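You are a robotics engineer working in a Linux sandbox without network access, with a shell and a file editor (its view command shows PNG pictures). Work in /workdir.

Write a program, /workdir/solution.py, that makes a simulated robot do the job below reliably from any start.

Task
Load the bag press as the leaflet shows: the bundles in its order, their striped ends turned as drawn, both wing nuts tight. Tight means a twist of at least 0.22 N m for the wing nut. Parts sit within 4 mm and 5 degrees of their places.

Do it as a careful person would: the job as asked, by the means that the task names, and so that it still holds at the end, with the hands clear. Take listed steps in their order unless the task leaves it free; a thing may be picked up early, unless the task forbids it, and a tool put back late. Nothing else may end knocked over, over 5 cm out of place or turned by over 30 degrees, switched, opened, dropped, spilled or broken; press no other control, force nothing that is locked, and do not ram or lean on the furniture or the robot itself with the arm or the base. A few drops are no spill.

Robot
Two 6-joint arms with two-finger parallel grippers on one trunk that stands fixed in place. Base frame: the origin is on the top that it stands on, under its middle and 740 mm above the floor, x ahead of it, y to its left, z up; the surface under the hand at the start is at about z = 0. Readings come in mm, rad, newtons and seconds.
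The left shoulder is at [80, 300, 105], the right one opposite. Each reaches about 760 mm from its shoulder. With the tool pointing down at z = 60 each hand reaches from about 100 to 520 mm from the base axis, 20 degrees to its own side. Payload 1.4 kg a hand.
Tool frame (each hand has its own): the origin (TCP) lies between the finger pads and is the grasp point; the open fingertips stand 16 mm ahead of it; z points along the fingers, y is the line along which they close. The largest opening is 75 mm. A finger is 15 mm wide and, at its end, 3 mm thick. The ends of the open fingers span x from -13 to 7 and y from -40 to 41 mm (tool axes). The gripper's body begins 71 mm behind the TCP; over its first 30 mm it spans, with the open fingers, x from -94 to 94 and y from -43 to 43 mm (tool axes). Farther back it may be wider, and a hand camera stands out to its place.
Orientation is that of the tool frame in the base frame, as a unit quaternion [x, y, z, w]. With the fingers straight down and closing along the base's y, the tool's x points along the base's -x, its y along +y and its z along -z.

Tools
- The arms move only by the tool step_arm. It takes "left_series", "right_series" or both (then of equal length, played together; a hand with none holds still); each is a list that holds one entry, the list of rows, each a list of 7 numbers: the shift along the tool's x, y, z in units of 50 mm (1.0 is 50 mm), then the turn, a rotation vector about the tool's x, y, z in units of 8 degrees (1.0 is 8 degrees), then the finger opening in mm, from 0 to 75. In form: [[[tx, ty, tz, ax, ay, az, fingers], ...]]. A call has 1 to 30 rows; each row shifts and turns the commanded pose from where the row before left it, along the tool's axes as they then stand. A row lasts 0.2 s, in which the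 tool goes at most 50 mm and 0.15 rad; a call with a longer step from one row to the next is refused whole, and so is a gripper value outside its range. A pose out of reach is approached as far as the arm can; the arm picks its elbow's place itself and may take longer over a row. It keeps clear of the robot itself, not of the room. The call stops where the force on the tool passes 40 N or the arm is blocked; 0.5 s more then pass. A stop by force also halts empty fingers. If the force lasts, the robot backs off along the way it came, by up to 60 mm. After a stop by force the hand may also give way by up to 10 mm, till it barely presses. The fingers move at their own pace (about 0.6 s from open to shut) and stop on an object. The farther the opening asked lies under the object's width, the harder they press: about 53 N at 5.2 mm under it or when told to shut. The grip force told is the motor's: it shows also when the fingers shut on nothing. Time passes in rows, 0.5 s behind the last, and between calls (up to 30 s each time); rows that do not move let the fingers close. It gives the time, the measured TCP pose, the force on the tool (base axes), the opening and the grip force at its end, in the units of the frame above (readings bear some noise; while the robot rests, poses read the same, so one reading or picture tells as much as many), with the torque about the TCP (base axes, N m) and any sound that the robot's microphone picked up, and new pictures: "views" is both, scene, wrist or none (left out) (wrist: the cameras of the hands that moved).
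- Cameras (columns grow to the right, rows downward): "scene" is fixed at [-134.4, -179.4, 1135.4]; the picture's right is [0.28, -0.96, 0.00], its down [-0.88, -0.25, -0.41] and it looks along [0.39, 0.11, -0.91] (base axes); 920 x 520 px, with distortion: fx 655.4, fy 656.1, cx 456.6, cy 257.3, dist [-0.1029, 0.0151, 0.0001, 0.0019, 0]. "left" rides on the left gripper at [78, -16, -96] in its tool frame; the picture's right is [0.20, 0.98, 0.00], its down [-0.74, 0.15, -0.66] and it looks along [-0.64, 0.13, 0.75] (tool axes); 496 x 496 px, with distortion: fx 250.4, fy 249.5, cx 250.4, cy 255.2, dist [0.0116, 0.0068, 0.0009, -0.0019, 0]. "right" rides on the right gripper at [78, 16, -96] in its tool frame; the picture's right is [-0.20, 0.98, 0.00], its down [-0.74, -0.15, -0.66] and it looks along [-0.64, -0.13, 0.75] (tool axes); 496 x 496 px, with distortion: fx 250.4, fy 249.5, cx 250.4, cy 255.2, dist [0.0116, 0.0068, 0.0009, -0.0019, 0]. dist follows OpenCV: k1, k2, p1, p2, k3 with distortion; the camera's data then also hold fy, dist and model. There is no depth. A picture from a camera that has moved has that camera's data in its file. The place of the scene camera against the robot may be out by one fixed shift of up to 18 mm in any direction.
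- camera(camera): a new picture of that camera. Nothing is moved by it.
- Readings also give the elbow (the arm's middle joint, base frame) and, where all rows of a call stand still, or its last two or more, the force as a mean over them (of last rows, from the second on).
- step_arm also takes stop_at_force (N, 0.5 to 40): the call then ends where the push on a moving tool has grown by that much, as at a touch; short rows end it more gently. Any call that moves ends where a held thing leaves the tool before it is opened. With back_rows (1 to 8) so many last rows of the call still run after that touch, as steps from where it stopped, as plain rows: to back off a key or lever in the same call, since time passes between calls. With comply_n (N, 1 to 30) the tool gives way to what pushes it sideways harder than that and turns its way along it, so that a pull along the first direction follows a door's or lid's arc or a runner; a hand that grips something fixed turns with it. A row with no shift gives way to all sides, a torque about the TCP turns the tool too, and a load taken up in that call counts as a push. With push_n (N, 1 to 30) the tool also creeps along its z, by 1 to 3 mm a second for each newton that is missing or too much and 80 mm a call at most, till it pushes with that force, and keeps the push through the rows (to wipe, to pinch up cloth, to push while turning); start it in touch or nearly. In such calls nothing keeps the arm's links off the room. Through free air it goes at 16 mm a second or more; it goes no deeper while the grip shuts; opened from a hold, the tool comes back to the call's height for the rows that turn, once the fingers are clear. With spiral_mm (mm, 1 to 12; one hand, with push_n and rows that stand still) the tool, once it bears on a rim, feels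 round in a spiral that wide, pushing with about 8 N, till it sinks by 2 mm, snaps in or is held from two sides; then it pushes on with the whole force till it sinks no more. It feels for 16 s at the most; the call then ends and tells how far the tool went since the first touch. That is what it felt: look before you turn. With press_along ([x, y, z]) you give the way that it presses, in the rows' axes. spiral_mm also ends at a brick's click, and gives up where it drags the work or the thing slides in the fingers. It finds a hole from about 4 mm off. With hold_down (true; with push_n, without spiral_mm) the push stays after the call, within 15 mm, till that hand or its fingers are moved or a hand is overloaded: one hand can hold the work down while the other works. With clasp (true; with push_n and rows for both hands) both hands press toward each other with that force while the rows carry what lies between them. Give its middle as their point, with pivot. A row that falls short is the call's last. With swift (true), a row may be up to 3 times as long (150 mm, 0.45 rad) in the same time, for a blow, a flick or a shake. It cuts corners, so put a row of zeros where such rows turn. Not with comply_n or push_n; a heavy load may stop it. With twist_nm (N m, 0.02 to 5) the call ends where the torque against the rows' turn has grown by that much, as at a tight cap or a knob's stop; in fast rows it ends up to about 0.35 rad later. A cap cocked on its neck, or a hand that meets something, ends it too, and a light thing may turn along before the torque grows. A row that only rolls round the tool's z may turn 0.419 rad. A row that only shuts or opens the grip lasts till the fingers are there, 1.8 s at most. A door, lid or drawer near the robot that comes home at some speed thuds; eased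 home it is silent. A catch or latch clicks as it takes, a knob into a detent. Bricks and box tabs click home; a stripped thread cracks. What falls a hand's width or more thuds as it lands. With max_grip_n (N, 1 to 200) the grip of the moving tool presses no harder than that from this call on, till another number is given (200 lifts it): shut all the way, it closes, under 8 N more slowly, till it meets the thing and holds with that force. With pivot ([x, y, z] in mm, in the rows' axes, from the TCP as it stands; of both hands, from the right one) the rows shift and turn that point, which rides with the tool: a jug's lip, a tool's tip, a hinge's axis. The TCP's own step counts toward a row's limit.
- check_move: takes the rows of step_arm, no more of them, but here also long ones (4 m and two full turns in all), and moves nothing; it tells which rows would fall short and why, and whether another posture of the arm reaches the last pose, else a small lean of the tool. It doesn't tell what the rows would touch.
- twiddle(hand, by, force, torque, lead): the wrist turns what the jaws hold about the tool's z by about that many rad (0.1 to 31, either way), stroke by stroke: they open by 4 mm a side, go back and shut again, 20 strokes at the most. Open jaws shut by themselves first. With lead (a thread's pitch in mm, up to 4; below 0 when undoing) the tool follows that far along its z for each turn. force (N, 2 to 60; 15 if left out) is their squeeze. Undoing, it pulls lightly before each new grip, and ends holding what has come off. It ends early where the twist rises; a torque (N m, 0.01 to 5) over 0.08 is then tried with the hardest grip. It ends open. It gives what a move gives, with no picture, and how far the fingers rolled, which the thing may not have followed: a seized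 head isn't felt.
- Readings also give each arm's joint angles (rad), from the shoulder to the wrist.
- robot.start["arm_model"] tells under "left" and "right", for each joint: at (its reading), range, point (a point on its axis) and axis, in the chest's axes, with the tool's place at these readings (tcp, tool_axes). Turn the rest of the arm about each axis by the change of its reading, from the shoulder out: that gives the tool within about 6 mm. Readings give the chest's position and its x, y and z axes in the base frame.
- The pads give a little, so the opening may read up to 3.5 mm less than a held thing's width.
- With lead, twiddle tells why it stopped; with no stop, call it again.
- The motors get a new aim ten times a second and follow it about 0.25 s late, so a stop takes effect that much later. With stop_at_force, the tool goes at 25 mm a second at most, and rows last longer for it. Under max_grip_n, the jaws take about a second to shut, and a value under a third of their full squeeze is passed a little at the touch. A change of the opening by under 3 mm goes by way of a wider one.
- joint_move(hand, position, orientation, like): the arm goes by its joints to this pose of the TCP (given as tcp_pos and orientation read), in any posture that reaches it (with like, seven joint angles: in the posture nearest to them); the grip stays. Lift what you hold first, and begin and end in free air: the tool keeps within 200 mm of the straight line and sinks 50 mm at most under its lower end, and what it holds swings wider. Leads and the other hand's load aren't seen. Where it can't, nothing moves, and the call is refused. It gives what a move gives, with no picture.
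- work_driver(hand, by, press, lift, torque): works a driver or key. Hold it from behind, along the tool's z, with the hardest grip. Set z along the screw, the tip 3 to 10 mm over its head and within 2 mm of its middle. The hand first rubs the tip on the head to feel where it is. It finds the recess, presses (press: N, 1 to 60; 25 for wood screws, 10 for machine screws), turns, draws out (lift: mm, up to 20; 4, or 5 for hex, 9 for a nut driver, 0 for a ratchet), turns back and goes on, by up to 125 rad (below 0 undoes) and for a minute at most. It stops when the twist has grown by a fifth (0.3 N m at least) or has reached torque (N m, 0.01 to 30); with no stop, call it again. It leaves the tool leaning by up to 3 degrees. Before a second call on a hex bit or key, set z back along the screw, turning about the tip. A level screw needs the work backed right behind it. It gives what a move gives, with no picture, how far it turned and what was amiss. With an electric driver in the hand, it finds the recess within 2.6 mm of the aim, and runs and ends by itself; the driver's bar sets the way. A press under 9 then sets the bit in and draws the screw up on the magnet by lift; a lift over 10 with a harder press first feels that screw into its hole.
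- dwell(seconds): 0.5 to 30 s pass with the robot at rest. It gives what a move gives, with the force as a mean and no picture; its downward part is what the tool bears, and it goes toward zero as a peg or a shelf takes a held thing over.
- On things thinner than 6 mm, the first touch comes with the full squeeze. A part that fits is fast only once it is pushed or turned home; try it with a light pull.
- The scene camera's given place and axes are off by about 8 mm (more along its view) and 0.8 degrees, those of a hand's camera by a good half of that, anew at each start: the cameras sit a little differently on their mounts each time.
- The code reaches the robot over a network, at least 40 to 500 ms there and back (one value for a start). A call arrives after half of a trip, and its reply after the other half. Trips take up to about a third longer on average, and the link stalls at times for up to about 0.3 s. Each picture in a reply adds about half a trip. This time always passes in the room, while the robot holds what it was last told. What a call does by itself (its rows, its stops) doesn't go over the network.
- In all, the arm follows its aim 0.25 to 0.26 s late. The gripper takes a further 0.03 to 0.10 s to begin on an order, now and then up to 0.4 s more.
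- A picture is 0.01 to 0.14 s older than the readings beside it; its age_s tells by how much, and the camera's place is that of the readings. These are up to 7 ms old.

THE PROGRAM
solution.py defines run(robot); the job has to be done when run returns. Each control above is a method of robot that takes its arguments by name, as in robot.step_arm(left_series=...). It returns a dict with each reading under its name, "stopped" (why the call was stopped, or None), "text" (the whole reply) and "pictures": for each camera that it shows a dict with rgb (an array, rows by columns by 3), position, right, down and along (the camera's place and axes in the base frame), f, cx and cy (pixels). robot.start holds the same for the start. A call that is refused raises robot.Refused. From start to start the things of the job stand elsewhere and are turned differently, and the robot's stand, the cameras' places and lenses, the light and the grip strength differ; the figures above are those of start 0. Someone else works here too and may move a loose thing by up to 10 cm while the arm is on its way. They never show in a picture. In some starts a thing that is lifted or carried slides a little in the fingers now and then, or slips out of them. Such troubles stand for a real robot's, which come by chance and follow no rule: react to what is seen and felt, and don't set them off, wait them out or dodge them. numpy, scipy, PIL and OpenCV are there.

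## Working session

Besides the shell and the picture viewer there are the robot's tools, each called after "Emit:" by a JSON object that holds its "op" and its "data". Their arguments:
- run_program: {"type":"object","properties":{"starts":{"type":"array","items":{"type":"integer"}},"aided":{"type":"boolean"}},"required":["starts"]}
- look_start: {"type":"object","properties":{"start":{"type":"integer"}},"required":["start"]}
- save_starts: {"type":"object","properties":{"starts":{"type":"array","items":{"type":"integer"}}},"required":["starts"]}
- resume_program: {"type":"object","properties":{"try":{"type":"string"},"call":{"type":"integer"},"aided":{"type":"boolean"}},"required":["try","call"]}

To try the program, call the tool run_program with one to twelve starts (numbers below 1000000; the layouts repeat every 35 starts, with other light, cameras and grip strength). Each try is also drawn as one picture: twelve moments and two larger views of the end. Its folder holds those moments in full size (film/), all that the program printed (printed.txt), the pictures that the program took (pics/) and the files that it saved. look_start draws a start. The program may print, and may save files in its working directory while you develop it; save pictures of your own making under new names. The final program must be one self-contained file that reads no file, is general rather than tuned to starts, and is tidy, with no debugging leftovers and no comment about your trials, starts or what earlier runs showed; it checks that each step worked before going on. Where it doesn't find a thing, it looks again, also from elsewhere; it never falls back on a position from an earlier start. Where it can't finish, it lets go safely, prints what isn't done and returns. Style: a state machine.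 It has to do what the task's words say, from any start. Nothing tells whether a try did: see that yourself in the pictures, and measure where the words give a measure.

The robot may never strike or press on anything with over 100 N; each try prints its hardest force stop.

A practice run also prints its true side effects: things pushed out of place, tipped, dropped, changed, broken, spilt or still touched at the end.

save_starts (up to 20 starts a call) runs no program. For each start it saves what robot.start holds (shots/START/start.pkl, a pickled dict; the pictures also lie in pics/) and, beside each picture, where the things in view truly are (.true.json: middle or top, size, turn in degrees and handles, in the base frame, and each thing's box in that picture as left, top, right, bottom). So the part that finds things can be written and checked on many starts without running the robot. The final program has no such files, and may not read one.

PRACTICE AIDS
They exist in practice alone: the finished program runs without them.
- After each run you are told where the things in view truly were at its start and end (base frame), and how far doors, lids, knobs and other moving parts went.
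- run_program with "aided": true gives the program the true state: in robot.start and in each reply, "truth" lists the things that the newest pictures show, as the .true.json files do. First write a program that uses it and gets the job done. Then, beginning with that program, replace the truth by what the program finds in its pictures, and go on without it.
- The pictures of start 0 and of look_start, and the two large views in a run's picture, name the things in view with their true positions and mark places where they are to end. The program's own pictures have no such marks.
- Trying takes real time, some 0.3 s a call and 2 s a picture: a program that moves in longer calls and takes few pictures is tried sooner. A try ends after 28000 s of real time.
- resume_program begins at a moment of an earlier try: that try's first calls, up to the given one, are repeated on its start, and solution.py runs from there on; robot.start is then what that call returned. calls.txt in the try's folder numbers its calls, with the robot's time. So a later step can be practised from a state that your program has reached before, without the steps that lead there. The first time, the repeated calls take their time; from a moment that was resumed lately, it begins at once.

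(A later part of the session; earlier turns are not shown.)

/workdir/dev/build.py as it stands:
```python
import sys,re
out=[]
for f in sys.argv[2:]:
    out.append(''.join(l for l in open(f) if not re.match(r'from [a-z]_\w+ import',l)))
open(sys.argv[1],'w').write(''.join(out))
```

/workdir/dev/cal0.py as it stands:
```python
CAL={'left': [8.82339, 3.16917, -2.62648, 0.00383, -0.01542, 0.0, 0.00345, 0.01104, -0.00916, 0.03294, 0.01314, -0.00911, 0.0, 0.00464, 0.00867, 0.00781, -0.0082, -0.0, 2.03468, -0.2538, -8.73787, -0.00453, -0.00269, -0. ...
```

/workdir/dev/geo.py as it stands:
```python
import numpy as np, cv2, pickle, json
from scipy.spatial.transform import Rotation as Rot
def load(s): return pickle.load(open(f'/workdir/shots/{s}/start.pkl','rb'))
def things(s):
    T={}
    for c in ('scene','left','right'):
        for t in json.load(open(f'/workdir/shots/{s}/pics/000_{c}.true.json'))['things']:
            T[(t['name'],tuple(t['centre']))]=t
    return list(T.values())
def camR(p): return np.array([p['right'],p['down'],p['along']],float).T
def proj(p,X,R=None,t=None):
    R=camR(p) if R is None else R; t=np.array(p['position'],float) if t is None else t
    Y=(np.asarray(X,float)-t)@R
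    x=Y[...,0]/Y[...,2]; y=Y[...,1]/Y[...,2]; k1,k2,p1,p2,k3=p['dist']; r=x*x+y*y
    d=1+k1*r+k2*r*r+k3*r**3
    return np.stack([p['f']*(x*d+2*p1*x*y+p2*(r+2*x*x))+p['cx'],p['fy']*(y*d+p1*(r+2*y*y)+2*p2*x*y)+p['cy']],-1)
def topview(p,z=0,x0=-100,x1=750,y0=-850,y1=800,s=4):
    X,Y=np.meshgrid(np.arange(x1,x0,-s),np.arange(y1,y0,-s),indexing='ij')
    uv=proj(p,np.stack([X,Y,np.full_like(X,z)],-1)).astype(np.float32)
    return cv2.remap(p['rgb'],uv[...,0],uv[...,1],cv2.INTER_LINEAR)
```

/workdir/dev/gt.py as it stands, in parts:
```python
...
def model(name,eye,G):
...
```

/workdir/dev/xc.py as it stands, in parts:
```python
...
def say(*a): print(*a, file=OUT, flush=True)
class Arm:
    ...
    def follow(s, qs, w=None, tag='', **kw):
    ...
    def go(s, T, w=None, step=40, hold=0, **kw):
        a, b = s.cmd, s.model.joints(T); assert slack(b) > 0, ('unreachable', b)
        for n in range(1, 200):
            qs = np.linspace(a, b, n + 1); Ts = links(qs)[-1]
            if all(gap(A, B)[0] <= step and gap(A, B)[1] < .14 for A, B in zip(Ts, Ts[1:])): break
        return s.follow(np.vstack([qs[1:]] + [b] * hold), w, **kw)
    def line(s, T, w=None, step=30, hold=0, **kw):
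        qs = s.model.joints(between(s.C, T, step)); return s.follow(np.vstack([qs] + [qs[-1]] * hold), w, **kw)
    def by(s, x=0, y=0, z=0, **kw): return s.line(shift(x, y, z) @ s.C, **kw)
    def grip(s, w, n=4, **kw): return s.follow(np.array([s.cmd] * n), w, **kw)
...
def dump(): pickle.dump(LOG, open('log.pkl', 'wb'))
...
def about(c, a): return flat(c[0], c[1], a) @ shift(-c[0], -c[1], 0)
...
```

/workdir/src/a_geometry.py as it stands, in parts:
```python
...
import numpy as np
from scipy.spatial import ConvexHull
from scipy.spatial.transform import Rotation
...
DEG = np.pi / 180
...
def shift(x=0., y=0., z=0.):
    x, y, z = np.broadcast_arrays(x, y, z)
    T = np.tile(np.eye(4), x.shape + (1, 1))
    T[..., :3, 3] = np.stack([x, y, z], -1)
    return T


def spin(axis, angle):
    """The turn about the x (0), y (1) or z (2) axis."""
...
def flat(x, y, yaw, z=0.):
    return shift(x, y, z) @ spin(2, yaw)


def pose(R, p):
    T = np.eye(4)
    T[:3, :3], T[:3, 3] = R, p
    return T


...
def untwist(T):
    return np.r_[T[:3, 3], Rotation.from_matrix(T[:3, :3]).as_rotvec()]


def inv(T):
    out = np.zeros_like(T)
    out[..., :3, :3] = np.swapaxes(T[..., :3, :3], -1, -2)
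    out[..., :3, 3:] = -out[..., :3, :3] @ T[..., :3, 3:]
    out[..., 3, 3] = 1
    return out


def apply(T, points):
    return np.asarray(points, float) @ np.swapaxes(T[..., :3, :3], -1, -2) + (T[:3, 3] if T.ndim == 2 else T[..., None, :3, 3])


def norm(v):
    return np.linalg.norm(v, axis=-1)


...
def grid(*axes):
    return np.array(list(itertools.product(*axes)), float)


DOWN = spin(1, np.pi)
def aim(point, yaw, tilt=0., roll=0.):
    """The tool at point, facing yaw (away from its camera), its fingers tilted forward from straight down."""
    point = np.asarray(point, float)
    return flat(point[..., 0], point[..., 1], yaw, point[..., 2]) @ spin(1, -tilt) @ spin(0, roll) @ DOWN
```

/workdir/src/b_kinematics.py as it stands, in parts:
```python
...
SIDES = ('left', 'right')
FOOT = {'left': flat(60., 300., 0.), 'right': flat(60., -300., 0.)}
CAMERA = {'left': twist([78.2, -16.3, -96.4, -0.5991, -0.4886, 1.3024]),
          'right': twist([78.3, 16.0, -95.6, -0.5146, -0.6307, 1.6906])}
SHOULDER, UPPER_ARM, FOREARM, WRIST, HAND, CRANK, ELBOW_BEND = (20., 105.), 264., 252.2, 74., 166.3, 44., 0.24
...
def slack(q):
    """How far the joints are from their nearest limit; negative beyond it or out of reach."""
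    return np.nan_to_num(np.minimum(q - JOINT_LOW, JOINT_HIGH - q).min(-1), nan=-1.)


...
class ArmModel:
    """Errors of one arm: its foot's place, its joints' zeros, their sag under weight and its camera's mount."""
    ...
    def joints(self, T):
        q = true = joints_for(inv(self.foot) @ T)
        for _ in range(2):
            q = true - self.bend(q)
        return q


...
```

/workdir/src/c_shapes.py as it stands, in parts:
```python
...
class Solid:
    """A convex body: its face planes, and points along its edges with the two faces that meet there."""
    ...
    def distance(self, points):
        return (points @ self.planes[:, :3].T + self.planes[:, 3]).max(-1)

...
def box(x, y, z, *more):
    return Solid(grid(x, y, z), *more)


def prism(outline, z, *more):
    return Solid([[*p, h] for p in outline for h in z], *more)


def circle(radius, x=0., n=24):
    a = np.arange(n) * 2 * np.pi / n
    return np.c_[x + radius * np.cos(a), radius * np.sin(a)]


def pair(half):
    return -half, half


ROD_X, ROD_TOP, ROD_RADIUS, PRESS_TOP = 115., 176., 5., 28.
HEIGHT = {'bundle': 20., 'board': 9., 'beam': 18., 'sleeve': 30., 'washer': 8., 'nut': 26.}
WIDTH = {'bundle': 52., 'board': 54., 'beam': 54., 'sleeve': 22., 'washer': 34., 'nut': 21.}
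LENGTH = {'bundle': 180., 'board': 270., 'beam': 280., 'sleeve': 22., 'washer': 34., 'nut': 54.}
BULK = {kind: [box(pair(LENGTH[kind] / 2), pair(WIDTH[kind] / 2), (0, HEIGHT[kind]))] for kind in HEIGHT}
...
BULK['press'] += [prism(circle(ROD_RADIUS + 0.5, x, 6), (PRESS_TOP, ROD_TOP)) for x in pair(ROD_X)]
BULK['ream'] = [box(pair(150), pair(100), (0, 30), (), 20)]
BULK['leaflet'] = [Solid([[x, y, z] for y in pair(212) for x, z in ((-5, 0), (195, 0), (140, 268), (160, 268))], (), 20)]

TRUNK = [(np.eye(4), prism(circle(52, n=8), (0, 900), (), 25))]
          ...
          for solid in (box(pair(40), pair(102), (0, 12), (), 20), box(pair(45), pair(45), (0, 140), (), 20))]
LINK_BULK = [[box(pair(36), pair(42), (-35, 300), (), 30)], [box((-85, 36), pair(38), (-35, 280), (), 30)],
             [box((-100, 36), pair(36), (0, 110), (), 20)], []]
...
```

View /workdir/tmp/a.png

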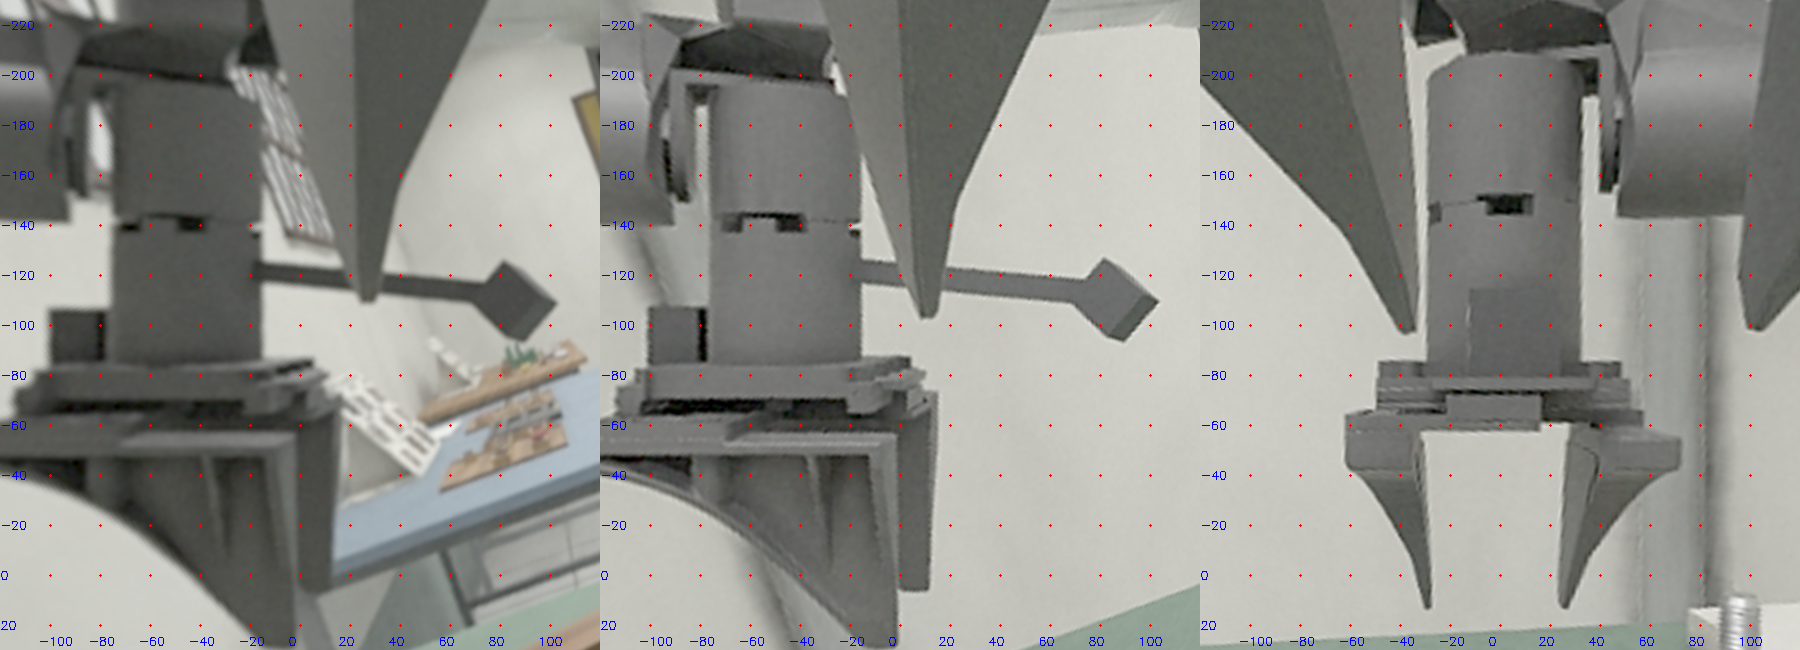

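```bash
cd /workdir; python - <<'E'
s=open('src/c_shapes.py').read()
i=s.index("LINK_BULK = ")
s=s[:i]+'''LINK_BULK = [box(pair(36), pair(42), (-35, 300), (), 30), box((-75, 36), pair(38), (-35, 285), (), 30),
             box((-106, 36), pair(33), (-10, 106), (), 20)]


def hand_bulk(side):
    y = CAMERA[side][1, 3]
    lens = apply(pose(CAMERA[side][:3, :3], [85, y, -110]), grid(*[pair(12.5)] * 3))
    stalk = np.vstack([[x, u, z] + grid([0], pair(5), pair(5)) for x, u, z in ((-14, 0, -123), (80, y, -112))])
    return [box((-96, 7), pair(48), (-84, -58)), box((-100, -70), pair(15), (-108, -84)),
            prism(circle(33, -CRANK, 6), (-200, -84), (), 20), Solid(lens), Solid(stalk)]


def mirrored(corners):
    """A left finger's body and its mirror image, each with the way that it slides to open."""
    return [(sign, Solid(np.array(corners) * [1, sign, 1])) for sign in (1, -1)]


HAND_BULK = {side: hand_bulk(side) for side in SIDES}
FINGER_BULK = mirrored([(7, 0, 16), (-6, 0, 16), (7, 3.5, 16), (-6, 3.5, 16), (7, 0, -42), (-95, 0, -42), (7, 22, -42), (-95, 14, -42)])
FINGER_BULK += mirrored(grid((-95, 7), (0, 35), (-66, -38)))


def body_of(side, frames, opening):
    """The poses and solids of an arm's links, hand and fingers."""
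    tool = frames[-1]
    return (list(zip(frames, LINK_BULK)) + [(tool, solid) for solid in HAND_BULK[side]]
            + [(tool @ shift(y=sign * opening / 2), solid) for sign, solid in FINGER_BULK])


def separation(T, solid, U, other, limit):
    """The gaps between a solid at the poses T and another at U, where they are under limit."""
    M = inv(U) @ T
    gaps = np.full(len(M), float(limit))
    near = other.distance(apply(M, solid.middle[None])[:, 0]) < solid.radius + limit
    if near.any():
        near[near] = solid.distance(apply(inv(M[near]), other.middle[None])[:, 0]) < other.radius + limit
    if near.any():
        gaps[near] = np.minimum(other.distance(apply(M[near], solid.points)).min(1),
                                solid.distance(apply(inv(M[near]), other.points)).min(1)).clip(max=limit)
    return gaps


class Thing:
    """Something on the table: the press, the leaflet or a part."""

    def __init__(self, kind, place, colour=None):
        self.kind, self.pose, self.colour = kind, place, colour
        self.fitted = False

    def __str__(self):
        return f'{self.colour} {self.kind}' if self.colour else self.kind

    def bulk(self):
        return [(self.pose, solid) for solid in BULK[self.kind]]


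'''
s=s.replace("BULK['ream'] = [box(pair(150), pair(100), (0, 30), (), 20)]\n","")
s=s.replace("""        return (points @ self.planes[:, :3].T + self.planes[:, 3]).max(-1)""","""        return (self.planes[:, :3] @ points.reshape(-1, 3).T + self.planes[:, 3:]).max(0).reshape(points.shape[:-1])""")
open('src/c_shapes.py','w').write(s)
E
cat > src/f_planning.py <<'E'
from c_shapes import *
# ------------------------------------------------------------------------------------------
# Planning: which hand takes a part how, and along which way.
# ------------------------------------------------------------------------------------------

ROOMY, LOOSE_JOINT, USABLE = 14., 0.14, 0.2
HOVER = 55.
TIP_HEIGHT = {'bundle': 5., 'board': 2., 'beam': 4., 'sleeve': 12., 'washer': 1.8, 'nut': 2.5}
OPENING = {'bundle': 72., 'board': 72., 'beam': 72., 'sleeve': 44., 'washer': 54., 'nut': 43.}
ANY_TURN, HALF_TURN = np.arange(-180, 180, 10) * DEG, np.array([0, np.pi])
SAME_TURNS = {'bundle': np.zeros(1), 'board': HALF_TURN, 'beam': HALF_TURN,
              'sleeve': ANY_TURN, 'washer': ANY_TURN, 'nut': HALF_TURN}
PARKED = {'left': np.array([1.1, -0.3, 1.75, 1.3, 0., 0.]), 'right': np.array([-1.1, -0.3, 1.75, 1.3, 0., 0.])}


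def other(side):
    return SIDES[side == 'left']


def grasp(tip_height, tilt, offset=0.):
    """The tool in a part's frame, facing along x, with the fingertips tip_height over the part's underside."""
    height = tip_height + 16 * np.cos(tilt) + np.maximum(7 * np.sin(tilt), -6 * np.sin(tilt))
    return aim(np.stack([offset - 13 * np.sin(tilt) + np.cos(tilt), 0 * tilt, height], -1), 0., tilt)


def grasps(kind):
    """The ways to hold a part, and what speaks against each."""
    if LENGTH[kind] < 100:
        tilt = np.arange(0, 44, 4) * DEG
        return grasp(TIP_HEIGHT[kind], tilt), abs(tilt - 16 * DEG)
    turn, tilt, offset = grid(HALF_TURN[:2 if kind == 'bundle' else 1], np.arange(-24, 44, 4) * DEG, np.arange(-45, 62, 5)).T
    return spin(2, turn) @ grasp(TIP_HEIGHT[kind], tilt, offset), 0.3 * abs(tilt) + abs(offset) / 200


def upward(height):
    return shift(z=np.linspace(0, height, int(height / 35) + 2))


class Space:
    """The room that one arm has while the other is parked."""

    def __init__(self, models, side, things):
        self.side, self.model = side, models[side]
        parked = body_of(other(side), models[other(side)].frames(PARKED[other(side)]), 75.)
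        self.obstacles = [(None, *item) for item in TRUNK + parked] + [(thing, *item) for thing in things for item in thing.bulk()]
        self.middles = np.array([apply(T, solid.middle) for _, T, solid in self.obstacles])
        self.radii = np.array([solid.radius for _, _, solid in self.obstacles])

    def clearance(self, q, opening, load=None, support=None):
        """The least gap at each posture.  load is (kind, pose in the tool frame).
        support, if given, names what the fingertips may come close to from above, besides the table."""
        frames = self.model.frames(q)
        body = body_of(self.side, frames, opening)
        tips = [solid for _, solid in FINGER_BULK[:2]] if support is not None else []
        if load:
            body += [(frames[-1] @ load[1], solid) for solid in BULK[load[0]]]
        gaps = np.full(len(q), 2 * ROOMY)
        for i, (T, solid) in enumerate(body):
            excuse = ROOMY if solid in tips else 0.
            gaps = np.minimum(gaps, apply(T, solid.corners)[..., 2].min(1) + excuse)
            apart = norm(apply(T, solid.middle[None]) - self.middles).min(0) - self.radii - solid.radius
            for k in np.flatnonzero(apart < 2 * ROOMY):
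                thing, U, obstacle = self.obstacles[k]
                if thing:
                    beneath = excuse and thing in support and obstacle.middle[2] < PRESS_TOP
                    gaps = np.minimum(gaps, separation(T, solid, U, obstacle, 2 * ROOMY) + (excuse if beneath else 0.))
                elif i > 0 or norm(U[:3, 3] - FOOT[self.side][:3, 3]) > 1:
                    gaps = np.minimum(gaps, separation(T, solid, U, obstacle, 3 * ROOMY) - 6)
            if i > 2:
                gaps = np.minimum(gaps, separation(T, solid, frames[0], LINK_BULK[0], 3 * ROOMY) - 6)
        return gaps

    def rate(self, tools, way, opening, support=()):
        """How well the arm reaches each tool pose along the shifts of way: from 0 (not at all) to 1."""
        q = self.model.joints(way[:, None] @ tools.reshape(-1, 4, 4))
        quality = np.minimum(slack(q).min(0) / LOOSE_JOINT, 1)
        for postures in q:
            live = quality > USABLE
            if live.any():
                quality[live] = np.minimum(quality[live], self.clearance(postures[live], opening, support=support) / ROOMY)
        return np.where(quality > USABLE, quality, 0).reshape(tools.shape[:-2])

    def route(self, start, goal, opening, load=None):
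        """Postures that lead from start to goal without touching anything, or None."""
        ends = self.clearance(np.array([start, goal]), opening, load)
        rng = np.random.default_rng(0)
        nodes, known = np.array([start, goal]), {}

        def free(i, j):
            if (i, j) not in known:
                q = np.linspace(nodes[i], nodes[j], int(sweep(nodes[j] - nodes[i]) / 14) + 2)
                wanted = np.min([ends[k] - 1 + sweep(q - nodes[k]) / 12 for k in (0, 1)], 0).clip(max=ROOMY)
                known[i, j] = (self.clearance(q, opening, load) >= wanted).all()
            return known[i, j]

        for spread in (0., 0.15, 0.3, 0.5):
            share = rng.uniform(-0.3, 1.3, (120 if spread else 0, 1)).clip(0, 1)
            extra = start + (goal - start) * share + spread * rng.normal([0, -0.7, -0.7, 0, 0, 0], 1, (len(share), 6))
            extra = extra[slack(extra) > 0.05]
            if len(extra):
                nodes = np.vstack([nodes, extra[self.clearance(extra, opening, load) >= 2 * ROOMY - 1]])
            cost = sweep(nodes[:, None] - nodes) + 60
            for _ in range(60):
                for edge in (edge for edge in known if not known[edge]):
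                    cost[edge] = np.inf
                before, path = dijkstra(cost, indices=0, return_predecessors=True)[1], [1]
                while path[0] > 0:
                    path.insert(0, before[path[0]])
                if path[0] < 0:
                    break
                if all(free(i, j) for i, j in zip(path, path[1:])):
                    return nodes[path[1:]]
        return None


def sweep(change):
    """About how far a change of the joints moves the hand and what it holds."""
    return norm(change * [450, 450, 400, 280, 220, 150])


E
sed -i 's/^from scipy.spatial import ConvexHull/from scipy.sparse.csgraph import dijkstra\nfrom scipy.spatial import ConvexHull/' src/a_geometry.py
cat > dev/layout.py <<'E'
import sys; sys.path[:0]=['/workdir/src','/workdir/dev']
from c_shapes import *
import geo
np.set_printoptions(precision=2,suppress=True,linewidth=200)
KIND={'press board':'board','top beam':'beam','spacer sleeve':'sleeve','thick washer':'washer','wing nut':'nut'}
PC={(330,0):(0,2,7,12,14,15,21,22,26,30,31,32,34),(330,50):(1,3,16),(330,100):(8,11,20,25),(330,150):(28,),(330,200):(23,),(330,-100):(9,17,27),(330,-200):(13,33),(330,-300):(18,),(280,-50):(5,24),(280,0):(19,),(280,50):(10,),(280,100):(29,),(230,0):(4,)}
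def from_truth(ts):
    out=[]
    for t in ts:
        n=t['name']; P=flat(*t['centre'][:2],t['yaw']*DEG,t['foot_top_z'][0])
        if n in KIND: out.append(Thing(KIND[n],P))
        elif 'bundle' in n: out.append(Thing('bundle',P,n.split()[0]))
        elif n=='leaflet': out.append(Thing('leaflet',P@spin(2,np.pi/2)@shift(-96)))
    return out
def layout(s):
    th=from_truth(geo.things(s)); c=[k for k,v in PC.items() if s%35 in v]
    th.append(Thing('press',flat(*c[0],np.pi/2) if c else flat(400,130,133*DEG))); return th
E
cat > tmp/t.py <<'E'
import sys; sys.path[:0]=['dev','src']
from layout import *
from f_planning import *
import time
models={s:ArmModel(s) for s in SIDES}
for s in (0,1,8,28,23,9,13,18,5,29,4,6):
    th=layout(s); press=th[-1]; print(s,press.pose[:2,3],len(th)); t0=time.time(); th=[t for t in th if t.kind in('press','leaflet')]
    for kind,z in (('bundle',28),('board',48),('beam',106)):
        G,cost=grasps(kind); line=[]
        for sd in SIDES:
            sp=Space(models,sd,th); turns=SAME_TURNS[kind]
            Q=sp.rate((press.pose@shift(z=z)@spin(2,turns))[:,None]@G,upward(182-z if kind!='bundle' else 20),WIDTH[kind]+8,[press])
            k=np.unravel_index((Q-cost*.3).argmax(),Q.shape); g=G[k[1]]
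            line.append('%s n%3d q%.2f tilt%4d off%4d'%(sd[0],(Q>0).sum(),Q[k],np.arcsin(-g[2,0])/DEG,g[0,3]*-np.sign(g[0,0])) if Q.max()>0 else sd[0]+' -')
        print('   ',kind,' | '.join(line),end='')
    print(' %.1fs'%(time.time()-t0)); o=[]
    for x in pair(ROD_X):
        for sd in SIDES:
            sp=Space(models,sd,th); tl=np.arange(8,48,4)*DEG
            Q=sp.rate((press.pose@shift(x,0,164)@spin(2,ANY_TURN))[:,None]@grasp(3,tl),upward(16),66,[press])
            n=(Q>0).sum(0); o.append('%s %d@%d'%(sd[0],(n.max()-1)*10,tl[n.argmax()]/DEG+.5))
    print('    strokes',o)
E
python tmp/t.py
```

```text
0 [330.   0.] 14
    bundle l n 35 q0.69 tilt  40 off  52 | r n 31 q0.67 tilt  40 off  52    board l n 17 q0.73 tilt  36 off  53 | r n 15 q0.72 tilt  36 off  53    beam l n 78 q1.00 tilt  32 off -21 | r n 78 q1.00 tilt  32 off -21 0.1s
    strokes ['l 110@44', 'r 130@24', 'l 130@24', 'r 110@44']
1 [330.  50.] 14
    bundle l n 40 q0.69 tilt  40 off  52 | r n 26 q0.67 tilt  40 off  52    board l n 20 q0.73 tilt  36 off  53 | r n 10 q0.72 tilt  36 off  53    beam l n 91 q1.00 tilt  32 off -21 | r n 58 q1.00 tilt  32 off -21 0.1s
    strokes ['l 120@44', 'r 130@36', 'l 130@24', 'r 80@44']
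8 [330. 100.] 14
    bundle l n 43 q0.69 tilt  40 off  52 | r n 19 q0.67 tilt  40 off  52    board l n 20 q0.73 tilt  36 off  53 | r n  3 q0.63 tilt  40 off  52    beam l n100 q1.00 tilt  32 off -21 | r n 39 q1.00 tilt  32 off -21 0.1s
    strokes ['l 120@32', 'r 130@36', 'l 130@28', 'r 10@44']
28 [330. 150.] 14
    bundle l n 75 q0.91 tilt -19 off -39 | r n 11 q0.67 tilt  40 off  52    board l n 34 q0.95 tilt -19 off -39 | r -    beam l n 98 q1.00 tilt  28 off  54 | r n 20 q1.00 tilt  36 off -31 0.1s
    strokes ['l 130@32', 'r 120@36', 'l 130@28', 'r -10@8']
23 [330. 200.] 14
    bundle l n 91 q0.91 tilt -19 off -39 | r n  2 q0.46 tilt  40 off  47    board l n 27 q0.73 tilt  36 off  53 | r -    beam l n 38 q0.88 tilt  32 off  53 | r n  3 q0.76 tilt  40 off -42 0.1s
    strokes ['l 130@32', 'r 110@40', 'l 130@24', 'r -10@8']
9 [ 330. -100.] 14
    bundle l n 22 q0.69 tilt  40 off  52 | r n 39 q0.67 tilt  40 off  52    board l n  3 q0.65 tilt  40 off  52 | r n 18 q0.72 tilt  36 off  53    beam l n 39 q1.00 tilt  32 off -21 | r n100 q1.00 tilt  32 off -21 0.1s
    strokes ['l 10@44', 'r 130@28', 'l 130@36', 'r 120@32']
13 [ 330. -200.] 14
    bundle l n  2 q0.46 tilt  40 off  47 | r n 83 q0.91 tilt -19 off -39    board l - | r n 25 q0.72 tilt  36 off  53    beam l n  3 q0.76 tilt  40 off -42 | r n 38 q0.88 tilt  32 off  53 0.1s
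    strokes ['l -10@8', 'r 130@24', 'l 110@40', 'r 130@32']
18 [ 330. -300.] 14
    bundle l - | r n 92 q0.91 tilt -19 off -39    board l - | r -    beam l - | r - 0.1s
    strokes ['l -10@8', 'r 130@24', 'l 60@44', 'r 130@24']
5 [280. -50.] 14
    bundle l n 31 q0.69 tilt  40 off  52 | r n 29 q0.67 tilt  40 off  52    board l n 17 q0.73 tilt  36 off  53 | r n 20 q0.72 tilt  36 off  53    beam l n 81 q1.00 tilt  24 off -24 | r n115 q1.00 tilt  24 off -24 0.1s
    strokes ['l 90@40', 'r 120@20', 'l 130@28', 'r 120@36']
29 [280. 100.] 14
    bundle l n 38 q0.69 tilt  40 off  52 | r n 23 q0.67 tilt  40 off  52    board l n 24 q0.73 tilt  36 off  53 | r n  9 q0.72 tilt  36 off  53    beam l n117 q1.00 tilt  24 off -24 | r n 57 q1.00 tilt  32 off -21 0.1s
    strokes ['l 130@32', 'r 130@32', 'l 120@20', 'r 50@44']
4 [230.   0.] 14
    bundle l n 31 q0.69 tilt  40 off  52 | r n 28 q0.67 tilt  40 off  52    board l n 22 q0.73 tilt  36 off  53 | r n 20 q0.72 tilt  36 off  53    beam l n121 q1.00 tilt  20 off -23 | r n121 q1.00 tilt  20 off -23 0.2s
    strokes ['l 120@40', 'r 120@20', 'l 120@20', 'r 120@40']
6 [400. 130.] 14
    bundle l n 31 q0.69 tilt  40 off  52 | r -    board l n 20 q0.73 tilt  36 off  53 | r -    beam l n109 q1.00 tilt  20 off -23 | r - 0.1s
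    strokes ['l 110@44', 'r 70@44', 'l 120@20', 'r 20@44']
```

```bash
cd /workdir; python - <<'E'
import pickle,numpy as np
C=pickle.load(open('/workdir/tmp/cal.pkl','rb'))
open('/workdir/dev/cal0.py','a').write('OBJS='+repr([(n,[round(float(v),4) for v in (O[0,3],O[1,3],np.arctan2(O[1,0],O[0,0]))]) for n,O in C[0]['objs']])+'\n')
E
cat > dev/mk.sh <<'E'
#!/bin/bash
cd /workdir; python dev/build.py solution.py src/a_geometry.py src/b_kinematics.py src/c_shapes.py src/f_planning.py dev/xc.py dev/cal0.py dev/$1.py
E
cat > dev/x5.py <<'E'
KIND={'press board':'board','top beam':'beam','spacer sleeve':'sleeve','thick washer':'washer','wing nut':'nut','press':'press'}
def run(robot):
    A = {s: Arm(robot, s, CAL[s]) for s in SIDES}; models = {s: A[s].model for s in SIDES}
    things = [Thing(KIND.get(n, 'bundle'), flat(*p), None if n in KIND else n.split()[0]) for n, p in OBJS]
    press = things[-1]; press.pose = flat(330.1, -.1, np.pi / 2); things.append(Thing('leaflet', flat(595, -1, -9 * DEG) @ shift(-96)))
    def travel(a, q, load=None, w=None, **kw):
        way = Space(models, a.side, [t for t in things if t.pose[2,3] > -1]).route(a.cmd, q, a.w if w is None else w, load); assert way is not None
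        for k, b in enumerate(way): a.go(a.model.tool(b), w=w, tag='travel', **(kw if k == len(way) - 1 else {}))
    def creep(a, T0, T1, **kw):
        q = a.cmd + a.model.joints(T1) - a.model.joints(T0) + .6 * (a.model.joints(T0) - a.q); a.follow(np.array([(a.cmd + q) / 2, q]), **kw)
    def find(r, t, near):
        name = t.colour or t.kind; ts = [x for x in r['truth'] if name in x['name']]
        return min(ts, key=lambda x: norm(np.array(x['centre'][:2]) - near[:2])) if ts else None
    def job(t, goal, top):
        best = None; G, cost = grasps(t.kind); rest = [x for x in things if x is not t]; S = spin(2, SAME_TURNS[t.kind]); sup = [x for x in rest if x.fitted] + [press]
        for sd in SIDES:
            sp = Space(models, sd, rest); S2 = spin(2, ANY_TURN) if t.kind == 'nut' else S
            a = sp.rate((t.pose @ S)[:, None] @ G, upward(HOVER), OPENING[t.kind]); b = sp.rate((goal @ S2)[:, None] @ G, upward(top - goal[2, 3]), WIDTH[t.kind] + 12, sup)
            if t.kind == 'nut': b = b * np.roll(b, 9, 0)
            sc = np.minimum(a.max(0), b.max(0)); sc = np.where(sc > 0, sc - .3 * cost, -9); k = sc.argmax()
            if best is None or sc[k] > best[0]: best = (sc[k], sd, G[k], S[a[:, k].argmax()], goal @ S2[b[:, k].argmax()])
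        sc, sd, G, S, goal = best; a = A[sd]; say('==', t, sd, sc, untwist(inv(DOWN)@G)); assert sc > -9
        o = A[other(sd)]
        if abs(o.cmd - PARKED[o.side]).max() > .05: travel(o, PARKED[o.side])
        travel(a, a.model.joints(shift(z=HOVER) @ t.pose @ S @ G), w=OPENING[t.kind], views='wrist')
        x = find(a.r, t, t.pose[:3, 3])
        if norm(np.array(x['centre'][:2]) - t.pose[:2, 3]) > 4:
            say('MOVED', x); t.pose = flat(*x['centre'][:2], x['yaw'] * DEG); return job(t, goal, top)
        T = t.pose @ S @ G
        a.line(shift(z=4) @ T, step=15, tag='down'); creep(a, shift(z=4) @ T, T, views='wrist', tag='at'); a.grip(0, views='wrist', tag='grip')
        t.pose = shift(z=-999); a.line(shift(z=HOVER) @ T, views='wrist', tag='lift'); say(find(a.r, t, T[:3, 3]))
        at = lambda z, d=(0, 0): shift(*d, z - goal[2, 3]) @ goal @ G
        travel(a, a.model.joints(at(top + 8)), load=(t.kind, inv(G)), views='wrist'); say(find(a.r, t, goal[:3, 3]))
        d = (0, 0)
        if t.kind != 'bundle':
            for d in [(0, 0), (1.2, 0), (-1.2, 0), (0, 1.2), (0, -1.2), (1.2, 1.2), (-1.2, -1.2), (1.2, -1.2), (-1.2, 1.2)]:
                a.line(at(184, d), step=5, tag='over'); zs = (184, 181, 178.5, 175, 171)
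                for z0, z1 in zip(zs, zs[1:]):
                    if z1 > 176: creep(a, at(z0, d), at(z1, d), tag='creep', views='wrist')
                    else: a.by(z=z1 - z0, step=2, tag='enter', views='wrist')
                x = find(a.r, t, goal[:3, 3]); say(x)
                if x['centre'][2] - HEIGHT[t.kind] / 2 < 173.6 and x['tilt'] < 2: break
            else: raise RuntimeError('no entry')
        if t.kind == 'nut':
            a.by(z=-1.5); a.follow(a.model.joints(np.array([about(goal[:3, 3], -k * 6 * DEG) @ a.C for k in range(1, 16)])), tag='turn', views='wrist'); say(find(a.r, t, goal[:3, 3]))
            a.grip(66, tag='open'); a.by(z=40)
        else:
            a.line(at(goal[2, 3] + 4), step=12, tag='lower', views='wrist'); creep(a, at(goal[2, 3] + 4), at(goal[2, 3] - .5), tag='set', views='wrist')
            a.grip(WIDTH[t.kind] + 12, tag='open'); a.line(at(top + 8), step=25, views='wrist', tag='away'); say('END', find(a.r, t, goal[:3, 3]))
        t.pose = goal; t.fitted = True
    get = lambda k: [t for t in things if k in (t.kind, t.colour) and not t.fitted]
    try:
        for s in SIDES: A[s].go(aim([380, FOOT[s][1, 3], 200], 0, 20 * DEG)); A[s].go(models[s].tool(PARKED[s]))
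        z = 28.
        for k, turn in (('orange', np.pi), ('board', 0), ('purple', 0), ('board', 0), ('pink', np.pi), ('beam', 0)):
            t = get(k)[0]; job(t, press.pose @ flat(0, 0, turn, z), 182); z += HEIGHT[t.kind]
        for k in ('sleeve', 'washer', 'nut'):
            for x in pair(ROD_X):
                goal = press.pose @ shift(x, 0, z if k != 'nut' else 172); t = min(get(k), key=lambda t: norm(t.pose[:2, 3] - goal[:2, 3])); job(t, goal, 182)
            z += HEIGHT[k]
    finally: dump()
E
dev/mk.sh x5
```

```text
(no output)
```

Emit:
{"op": "run_program", "data": {"starts": [0], "aided": true}}

```text
start 0: the program crashed; ended at 58 s after 33 calls; force stops 0; side effects: none; picture: runs/015_start0/film.png
truly, at the start (base frame, mm): orange bundle middle [385.0, 299.0, 10.0], turned -3.0 degrees; press board middle [247.0, -235.0, 5.0], turned -179.0 degrees; purple bundle middle [289.0, 188.0, 10.0], turned 12.0 degrees; press board middle [413.0, -356.0, 5.0], turned 6.0 degrees; pink bundle middle [268.0, 394.0, 10.0], turned -168.0 degrees; top beam middle [298.0, -488.0, 9.0], turned -162.0 degrees; spacer sleeve middle [421.0, -54.0, 15.0], turned 66.0 degrees; spacer sleeve middle [412.0, 217.0, 15.0], turned -18.0 degrees; thick washer middle [97.0, -145.0, 4.0], turned -83.0 degrees; thick washer middle [175.0, 31.0, 4.0], turned 167.0 degrees; wing nut middle [211.0, 96.0, 13.0], turned -10.0 degrees; wing nut middle [243.0, -143.0, 13.0], turned 100.0 degrees; blotting paper ream middle [650.0, 440.0, 15.0], turned -88.0 degrees; leaflet middle [595.0, -1.0, 133.0], turned -99.0 degrees
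truly, at the end (base frame, mm): orange bundle middle [329.0, -1.0, 40.0], turned -90.0 degrees; press board middle [330.0, 0.0, 55.0], turned -90.0 degrees; purple bundle middle [289.0, 188.0, 10.0], turned 12.0 degrees; press board middle [413.0, -356.0, 5.0], turned 6.0 degrees; pink bundle middle [268.0, 394.0, 10.0], turned -168.0 degrees; top beam middle [298.0, -488.0, 9.0], turned -162.0 degrees; spacer sleeve middle [421.0, -54.0, 15.0], turned 66.0 degrees; spacer sleeve middle [412.0, 217.0, 15.0], turned -18.0 degrees; thick washer middle [97.0, -145.0, 4.0], turned -83.0 degrees; thick washer middle [175.0, 31.0, 4.0], turned 167.0 degrees; wing nut middle [211.0, 96.0, 13.0], turned -10.0 degrees; wing nut middle [243.0, -143.0, 13.0], turned 100.0 degrees; leaflet middle [595.0, -1.0, 133.0], turned -99.0 degrees
Traceback (most recent call last):
  File "solution.py", line 561, in run
    t = get(k)[0]; job(t, press.pose @ flat(0, 0, turn, z), 182); z += HEIGHT[t.kind]
                   ~~~^^^^^^^^^^^^^^^^^^^^^^^^^^^^^^^^^^^^^^^^^^
  File "solution.py", line 527, in job
    sc, sd, G, S, goal = best; a = A[sd]; say('==', t, sd, sc, untwist(inv(DOWN)@G)); assert sc > -9
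                                                                                             ^^^^^^^
AssertionError
```

```bash
cd /workdir; d=$(ls -d runs/*|tail -1); grep -v "^travel\|^down\|^open\|^away\|^lift\|^over\|^creep\|^at " $d/out.txt | sed "s/'size': \[[^]]*\], //; s/dq \[[^]]*\]//; s/  */ /g; s/'//g" | cut -c1-150 | head -90
```

```text
 l t 1.2 at [377.22 301.3 199.53] lag [-2.78 1.3 -0.47] F [ 2.4 -0.2 1.6] w 75.0 0.0 
 l t 3.7 at [167.51 500.75 201.82] lag [-0.45 1.41 -1.56] F [0.8 0.2 1.3] w 75.0 0.1 
 r t 5.0 at [ 377.4 -300.71 199.49] lag [-2.6 -0.71 -0.51] F [3.3 0.1 2.8] w 75.0 0.0 
 r t 7.7 at [ 168.52 -488.47 200.87] lag [ 0.99 0.25 -1.05] F [ 0.8 -3.3 3.2] w 75.0 0.0 
== orange bundle left 0.5090148957319238 [-53.17 0. -22.06 0. -0.63 0. ]
grip l t 14.7 at [438.16 297.57 21.37] lag [-0.61 0.92 -0.99] F [-3.1 1. -0.3] w 51.2 53.2 
{name: orange bundle, centre: [385.0, 299.0, 63.0], yaw: -3.0, tilt: 0, foot_top_z: [52.0, 73.0]}
{name: orange bundle, centre: [329.0, -2.0, 199.0], yaw: -89.0, tilt: 0, foot_top_z: [189.0, 209.0]}
lower l t 23.6 at [329.37 -51.91 53.69] lag [-0.73 1.36 -0.37] F [-2.2 1.8 1.2] w 51.2 53.2 
set l t 24.6 at [329.9 -53.29 51.08] lag [-0.63 0.79 1.3 ] F [-0.5 0.1 3. ] w 51.2 53.0 
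END {name: orange bundle, centre: [329.0, -1.0, 40.0], yaw: -90.0, tilt: 0, foot_top_z: [30.0, 50.0]}
== board right 0.5747930392934932 [-53.17 0. -19.06 0. -0.63 0. ]
grip r t 40.1 at [ 300.54 -234.73 18.69] lag [ 0.53 0.01 -1.22] F [-2.6 -1.1 0.7] w 53.0 53.3 
{name: press board, centre: [247.0, -235.0, 57.0], yaw: -178.0, tilt: 0, foot_top_z: [52.0, 62.0]}
{name: press board, centre: [330.0, -1.0, 194.0], yaw: -90.0, tilt: 0, foot_top_z: [189.0, 199.0]}
enter r t 50.0 at [330.52 52.5 194.7 ] lag [-0.65 -2.46 -1.75] F [4.8 5.2 2.3] w 53.0 53.1 
enter r t 50.9 at [330.63 52.65 190.49] lag [-0.55 -2.31 -1.96] F [1.6 2.6 1.8] w 53.0 52.7 
{name: press board, centre: [331.0, -1.0, 177.0], yaw: -90.0, tilt: 0, foot_top_z: [172.0, 182.0]}
lower r t 53.7 at [329.05 51.49 71.23] lag [-1.04 -1.58 0.17] F [1.8 1. 1.2] w 53.0 53.0 
set r t 54.7 at [329.28 52.32 67.52] lag [-1.44 -1.69 1.07] F [2.7 1. 7. ] w 53.0 52.6 
END {name: press board, centre: [330.0, 0.0, 55.0], yaw: -90.0, tilt: 0, foot_top_z: [50.0, 59.0]}
== purple bundle left -9.0 [ 38.8 0. -22.06 0. 0.42 0. ]
```

```bash
cd /workdir; sed -i 's/ROD_X, ROD_TOP, ROD_RADIUS, PRESS_TOP = 115., 176., 5., 28./ROD_X, ROD_TOP, ROD_RADIUS, PRESS_TOP = 115., 176., 5., 30./' src/c_shapes.py
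cat >> src/f_planning.py <<'E'
class Carry:
    """One part's journey: by which hand, held how, to which pose, and in along which shifts of that pose."""

    def __init__(self, side, hold, goal, way, final):
        self.side, self.hold, self.goal, self.way, self.final = side, hold, goal, way, final


def way_in(kind, goal, roll):
    """Shifts of goal that lead up to over the rods.  Near their tops the part may roll about its length."""
    rise = ENTRY - goal[2, 3]
    heights = np.r_[np.linspace(0, max(rise - 48, 0), 4), np.linspace(max(rise - 48, 0), rise, 5)[1:]]
    rolls = roll * np.clip(1 - (rise - heights) / (6 * abs(roll) / DEG + 1), 0, 1)
    return goal @ shift(z=heights) @ spin(0, rolls) @ inv(goal)


def ways_to_seat(space, kind, seat, holds, support):
    """For each hold: its quality at the seat, with the best turn of the part there and the best way in."""
    goals = seat @ spin(2, ANY_TURN if kind == 'nut' else SAME_TURNS[kind])
    best = [(0., None, None)] * len(holds)
    for roll in np.array([0, 4, -4, 7, -7, 10, -10] if LENGTH[kind] > 100 else [0]) * DEG:
        way = way_in(kind, seat, roll)
        quality = space.rate(goals[:, None] @ holds, way, WIDTH[kind] + RELEASE, support) * (1 - 3.5 * abs(roll))
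        if kind == 'nut':
            quality = np.minimum(quality, 0.25 + 0.75 * np.min([np.roll(quality, k, 0) for k in range(8)], 0))
        merit = quality + 0.01 * sum(np.roll(quality, k, 0) for k in range(-3, 4)) * (quality > 0)
        best = [max(old, (quality[i, k], goals[i], way), key=lambda item: item[0])
                for k, (old, i) in enumerate(zip(best, merit.argmax(0)))]
        if quality.max() > 0.6:
            break
    return best


def ways_to_take(space, kind, places, holds):
    """The quality of each hold on a part at each of places, and the turn of the part's frame that gives it."""
    turns = spin(2, SAME_TURNS[kind][::3 if len(places) > 1 and LENGTH[kind] < 50 else 1])
    quality = space.rate((places[:, None] @ turns)[:, :, None] @ holds, shift(z=[0, HOVER]), OPENING[kind])
    merit = quality + 0.01 * sum(np.roll(quality, k, 1) for k in range(-3, 4)) * (quality > 0)
    return quality.max(1), turns[merit.argmax(1)]


def free_spots(space, kind, is_bare):
    """Poses on the bare table where a part has room all round."""
    yaws = np.arange(0, 360 if kind == 'bundle' else 180 if LENGTH[kind] > 50 else 1, 20) * DEG
    spots = flat(*grid(np.arange(110, 540, 35), np.arange(-560, 561, 35), yaws).T)
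    cover = grid(np.linspace(-1, 1, 9) * (LENGTH[kind] / 2 + 12), np.array([-1, 0, 1]) * (WIDTH[kind] / 2 + 15), [0])
    spots = spots[is_bare(apply(spots, cover)).all(1)]
    for _, U, obstacle in space.obstacles:
        spots = spots[separation(spots, BULK[kind][0], U, obstacle, 21) > 20]
    return spots


def plan_carry(models, things, part, seat, is_bare):
    """The best carry that brings the part to its seat, or else to a spot from where it can go there; or None."""
    rest = [thing for thing in things if thing is not part]
    holds, faults = grasps(part.kind)
    spaces = {side: Space(models, side, rest) for side in SIDES}
    takes, puts, options = [], [], []
    for side, space in spaces.items():
        (at_start,), (turns,) = ways_to_take(space, part.kind, part.pose[None], holds)
        at_seat = ways_to_seat(space, part.kind, seat, holds, [thing for thing in rest if thing.fitted])
        for hold, fault, take, turn, (put, goal, way) in zip(holds, faults, at_start, turns, at_seat):
            if take:
                takes.append((take - 0.3 * fault, side, turn @ hold))
            if put:
                puts.append((put - 0.3 * fault, side, hold))
            if take and put:
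                options.append((min(take, put) + 0.3 * put - 0.3 * fault, Carry(side, turn @ hold, goal @ inv(turn), way, True)))
    if takes and puts and max([score for score, _ in options], default=0) < 0.5 * max(score for score, _, _ in puts):
        options += detours(spaces, part, takes, puts, is_bare)
    return max(options, key=lambda option: option[0])[1] if options else None


def detours(spaces, part, takes, puts, is_bare):
    """Carries to a spot on the table, by one of takes, from where one of puts reaches the seat."""
    def best_few(items):
        items = sorted(items, key=lambda item: -item[0])
        return [item for side in SIDES for facing in (-1, 1)
                for item in [item for item in items if item[1] == side and item[2][0, 0] * facing >= 0][:2]]

    spots = free_spots(spaces['left'], part.kind, is_bare)
    onward = np.zeros(len(spots))
    for score, side, hold in best_few(puts) if len(spots) else []:
        onward = np.maximum(onward, ways_to_take(spaces[side], part.kind, spots, hold[None])[0][:, 0] * score)
    spots, onward, options = spots[onward > 0], onward[onward > 0], []
    for score, side, hold in best_few(takes) if len(spots) else []:
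        (quality, turns) = (array[:, 0] for array in ways_to_take(spaces[side], part.kind, spots, hold[None]))
        merit = quality * onward * score - norm(spots[:, :2, 3] - part.pose[:2, 3]) / 5000
        k = np.where(quality > 0, merit, -1).argmax()
        if quality[k]:
            options.append((0.5 * merit[k], Carry(side, hold, spots[k] @ turns[k], upward(HOVER), False)))
    return options


E
sed -i 's/^HOVER = 55\./HOVER, ENTRY, RELEASE = 55., ROD_TOP + 6, 12./' src/f_planning.py
cat > dev/t_plan.py <<'E'
import sys; sys.path[:0]=['/workdir/dev','/workdir/src']
from layout import *
from f_planning import *
import time
rng=np.random.default_rng(int(sys.argv[1]))
def errs():
    e=np.zeros(24); e[6:12]=rng.normal(0,[.5,.5,.7,2.2,1,2])*DEG; e[0]=4.2*e[9]/DEG; return e
for s in range(35):
    models={sd:ArmModel(sd,errs()) for sd in SIDES}
    th=layout(s); press=th[-1]; press.fitted=True; t0=time.time(); o=[]; z=30; c=press.pose[:2,3]
    def bare(P): return (P[...,0]>0)&(P[...,0]<650)&(abs(P[...,1])<700)&~((abs(P[...,0]-c[0]-320)<105)&(abs(P[...,1]-c[1]-440)<155))
    steps=[('orange',0,np.pi),('board',0,0),('purple',0,0),('board',0,0),('pink',0,np.pi),('beam',0,0)]+[(k,x,0) for k in('sleeve','washer','nut') for x in pair(115)]
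    q={sd:PARKED[sd] for sd in SIDES}
    for k,x,turn in steps:
        c_=[t for t in th if k in(t.kind,t.colour) and not t.fitted]
        if not c_: o.append('?'); continue
        seat=press.pose@flat(x,0,turn,z if k!='nut' else 171); t=min(c_,key=lambda t:norm(t.pose[:2,3]-seat[:2,3])); w=k[:2]+':'
        for i in range(3):
            p=plan_carry(models,th,t,seat,bare)
            if p is None: w+='FAIL'; break
            m=models[p.side]; w+=p.side[0]; q[other(p.side)]=PARKED[other(p.side)]
            a=m.joints(shift(z=HOVER)@t.pose@p.hold); b=m.joints(p.way[-1]@p.goal@p.hold)
            if Space(models,p.side,th).route(q[p.side],a,OPENING[t.kind]) is None: w+='(NOWAY1)'
            if Space(models,p.side,[u for u in th if u is not t]).route(a,b,WIDTH[t.kind],(t.kind,inv(p.hold))) is None: w+='(NOWAY2)'
            t.pose=p.goal; q[p.side]=b
            if p.final: break
        t.pose=seat; t.fitted=True; o.append(w)
        if x>=0: z+=HEIGHT[t.kind]
    print(s,' '.join(o),'%.0fs'%(time.time()-t0),flush=True)
E
OMP_NUM_THREADS=1 python dev/t_plan.py 0
```

```text
0 or:l bo:r pu:rl bo:r pi:ll be:r sl:r sl:l wa:r wa:l nu:r nu:l 6s
1 or:l bo:r pu:ll bo:r pi:l be:r sl:r sl:ll wa:r wa:l nu:r nu:l 5s
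2 or:l bo:r pu:ll bo:r pi:l be:r sl:FAIL sl:l wa:r wa:l nu:r nu:r(NOWAY1) 4s
3 or:l bo:r pu:l bo:r pi:ll be:r sl:r sl:FAIL wa:r wa:l nu:FAIL nu:FAIL 4s
4 or:l bo:r(NOWAY1)(NOWAY2)r pu:ll bo:r(NOWAY2) pi:ll be:r sl:r sl:l wa:l wa:FAIL nu:r nu:FAIL 8s
5 or:ll bo:r pu:ll bo:r pi:ll be:r sl:FAIL sl:l wa:r wa:l nu:r nu:l 6s
6 or:l bo:l pu:ll bo:l pi:FAIL be:l sl:l sl:l wa:FAIL wa:l nu:FAIL nu:l 3s
7 or:l bo:r pu:ll bo:r pi:ll be:r sl:l ? wa:l ? nu:l(NOWAY1)(NOWAY2) ? 5s
8 or:l bo:l pu:l bo:r pi:ll be:r sl:l sl:l wa:l wa:l nu:r nu:FAIL 5s
9 or:ll bo:r pu:r bo:r pi:lr be:r sl:r sl:l wa:r wa:r nu:r nu:l 6s
10 or:ll bo:l pu:ll bo:r pi:ll be:r sl:l sl:l wa:r wa:r nu:FAIL nu:l 4s
11 or:l bo:ll pu:l bo:r pi:l be:r sl:l sl:rl wa:l wa:l nu:r nu:ll 8s
12 or:l bo:r pu:ll bo:r pi:ll be:r sl:r sl:l wa:r wa:l nu:l nu:r 5s
13 or:r bo:r pu:r bo:r pi:l be:r sl:r sl:r wa:r wa:r nu:FAIL nu:FAIL 4s
14 or:l bo:r pu:FAIL bo:r pi:l be:r sl:r sl:l wa:r wa:r(NOWAY1) nu:r nu:l 6s
15 or:l bo:r pu:ll bo:r pi:l be:r sl:l sl:l wa:l wa:r nu:FAIL nu:l 7s
16 or:l bo:l pu:ll bo:r pi:ll be:r sl:r sl:l wa:l wa:l nu:r nu:l 7s
17 or:r bo:r pu:FAIL bo:r pi:l be:r sl:r sl:r wa:r wa:r nu:r nu:l 5s
18 or:lr bo:r pu:r bo:r pi:r be:r sl:r sl:r wa:r(NOWAY1)(NOWAY2)r wa:r nu:FAIL nu:FAIL 15s
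19 or:l bo:r pu:l bo:r pi:ll be:r sl:r sl:l wa:r wa:l nu:FAIL nu:l 5s
20 or:l bo:l pu:ll bo:r pi:l be:r sl:r sl:l wa:l wa:l nu:r nu:r(NOWAY1)l 7s
21 or:l bo:r pu:ll bo:r pi:ll be:r sl:r sl:l wa:r wa:l nu:r nu:r(NOWAY1)l 8s
22 or:l bo:r pu:ll bo:r pi:l be:r sl:r sl:l wa:r wa:l nu:r nu:FAIL 4s
23 or:l bo:l pu:l bo:l pi:l be:r sl:l sl:l wa:r wa:l nu:l nu:l 7s
24 or:l bo:r pu:ll bo:r pi:ll be:r sl:l sl:l wa:FAIL wa:r nu:r nu:FAIL 6s
25 or:ll bo:l pu:ll bo:r pi:ll be:r sl:l sl:l wa:r wa:l nu:FAIL nu:l 5s
26 or:l bo:r pu:ll bo:r pi:l be:r sl:r sl:l wa:r wa:l nu:FAIL nu:l 4s
27 or:ll bo:r pu:l bo:r pi:l be:r sl:r sl:l wa:r wa:l nu:FAIL nu:r 4s
28 or:l bo:l pu:l bo:r pi:ll be:r sl:ll sl:l wa:r wa:l nu:r nu:FAIL 7s
29 or:l bo:r pu:ll bo:r pi:ll be:r sl:l sl:l wa:r wa:FAIL nu:l nu:l 5s
30 or:l bo:r pu:ll bo:r pi:l be:r sl:r sl:l wa:r wa:l nu:rr nu:l(NOWAY1) 8s
31 or:l bo:r pu:ll bo:r pi:ll be:r sl:r sl:l wa:r wa:l(NOWAY1)(NOWAY2) nu:r nu:l 7s
32 or:ll bo:r pu:ll bo:r pi:l be:r sl:r sl:FAIL wa:FAIL wa:FAIL nu:r nu:l 5s
33 or:r bo:r(NOWAY2) pu:lr bo:r pi:r be:r sl:r sl:r wa:r wa:l nu:FAIL nu:FAIL 5s
34 or:l bo:r pu:l bo:r pi:l be:r sl:r sl:l wa:r wa:l nu:FAIL nu:l 3s
```

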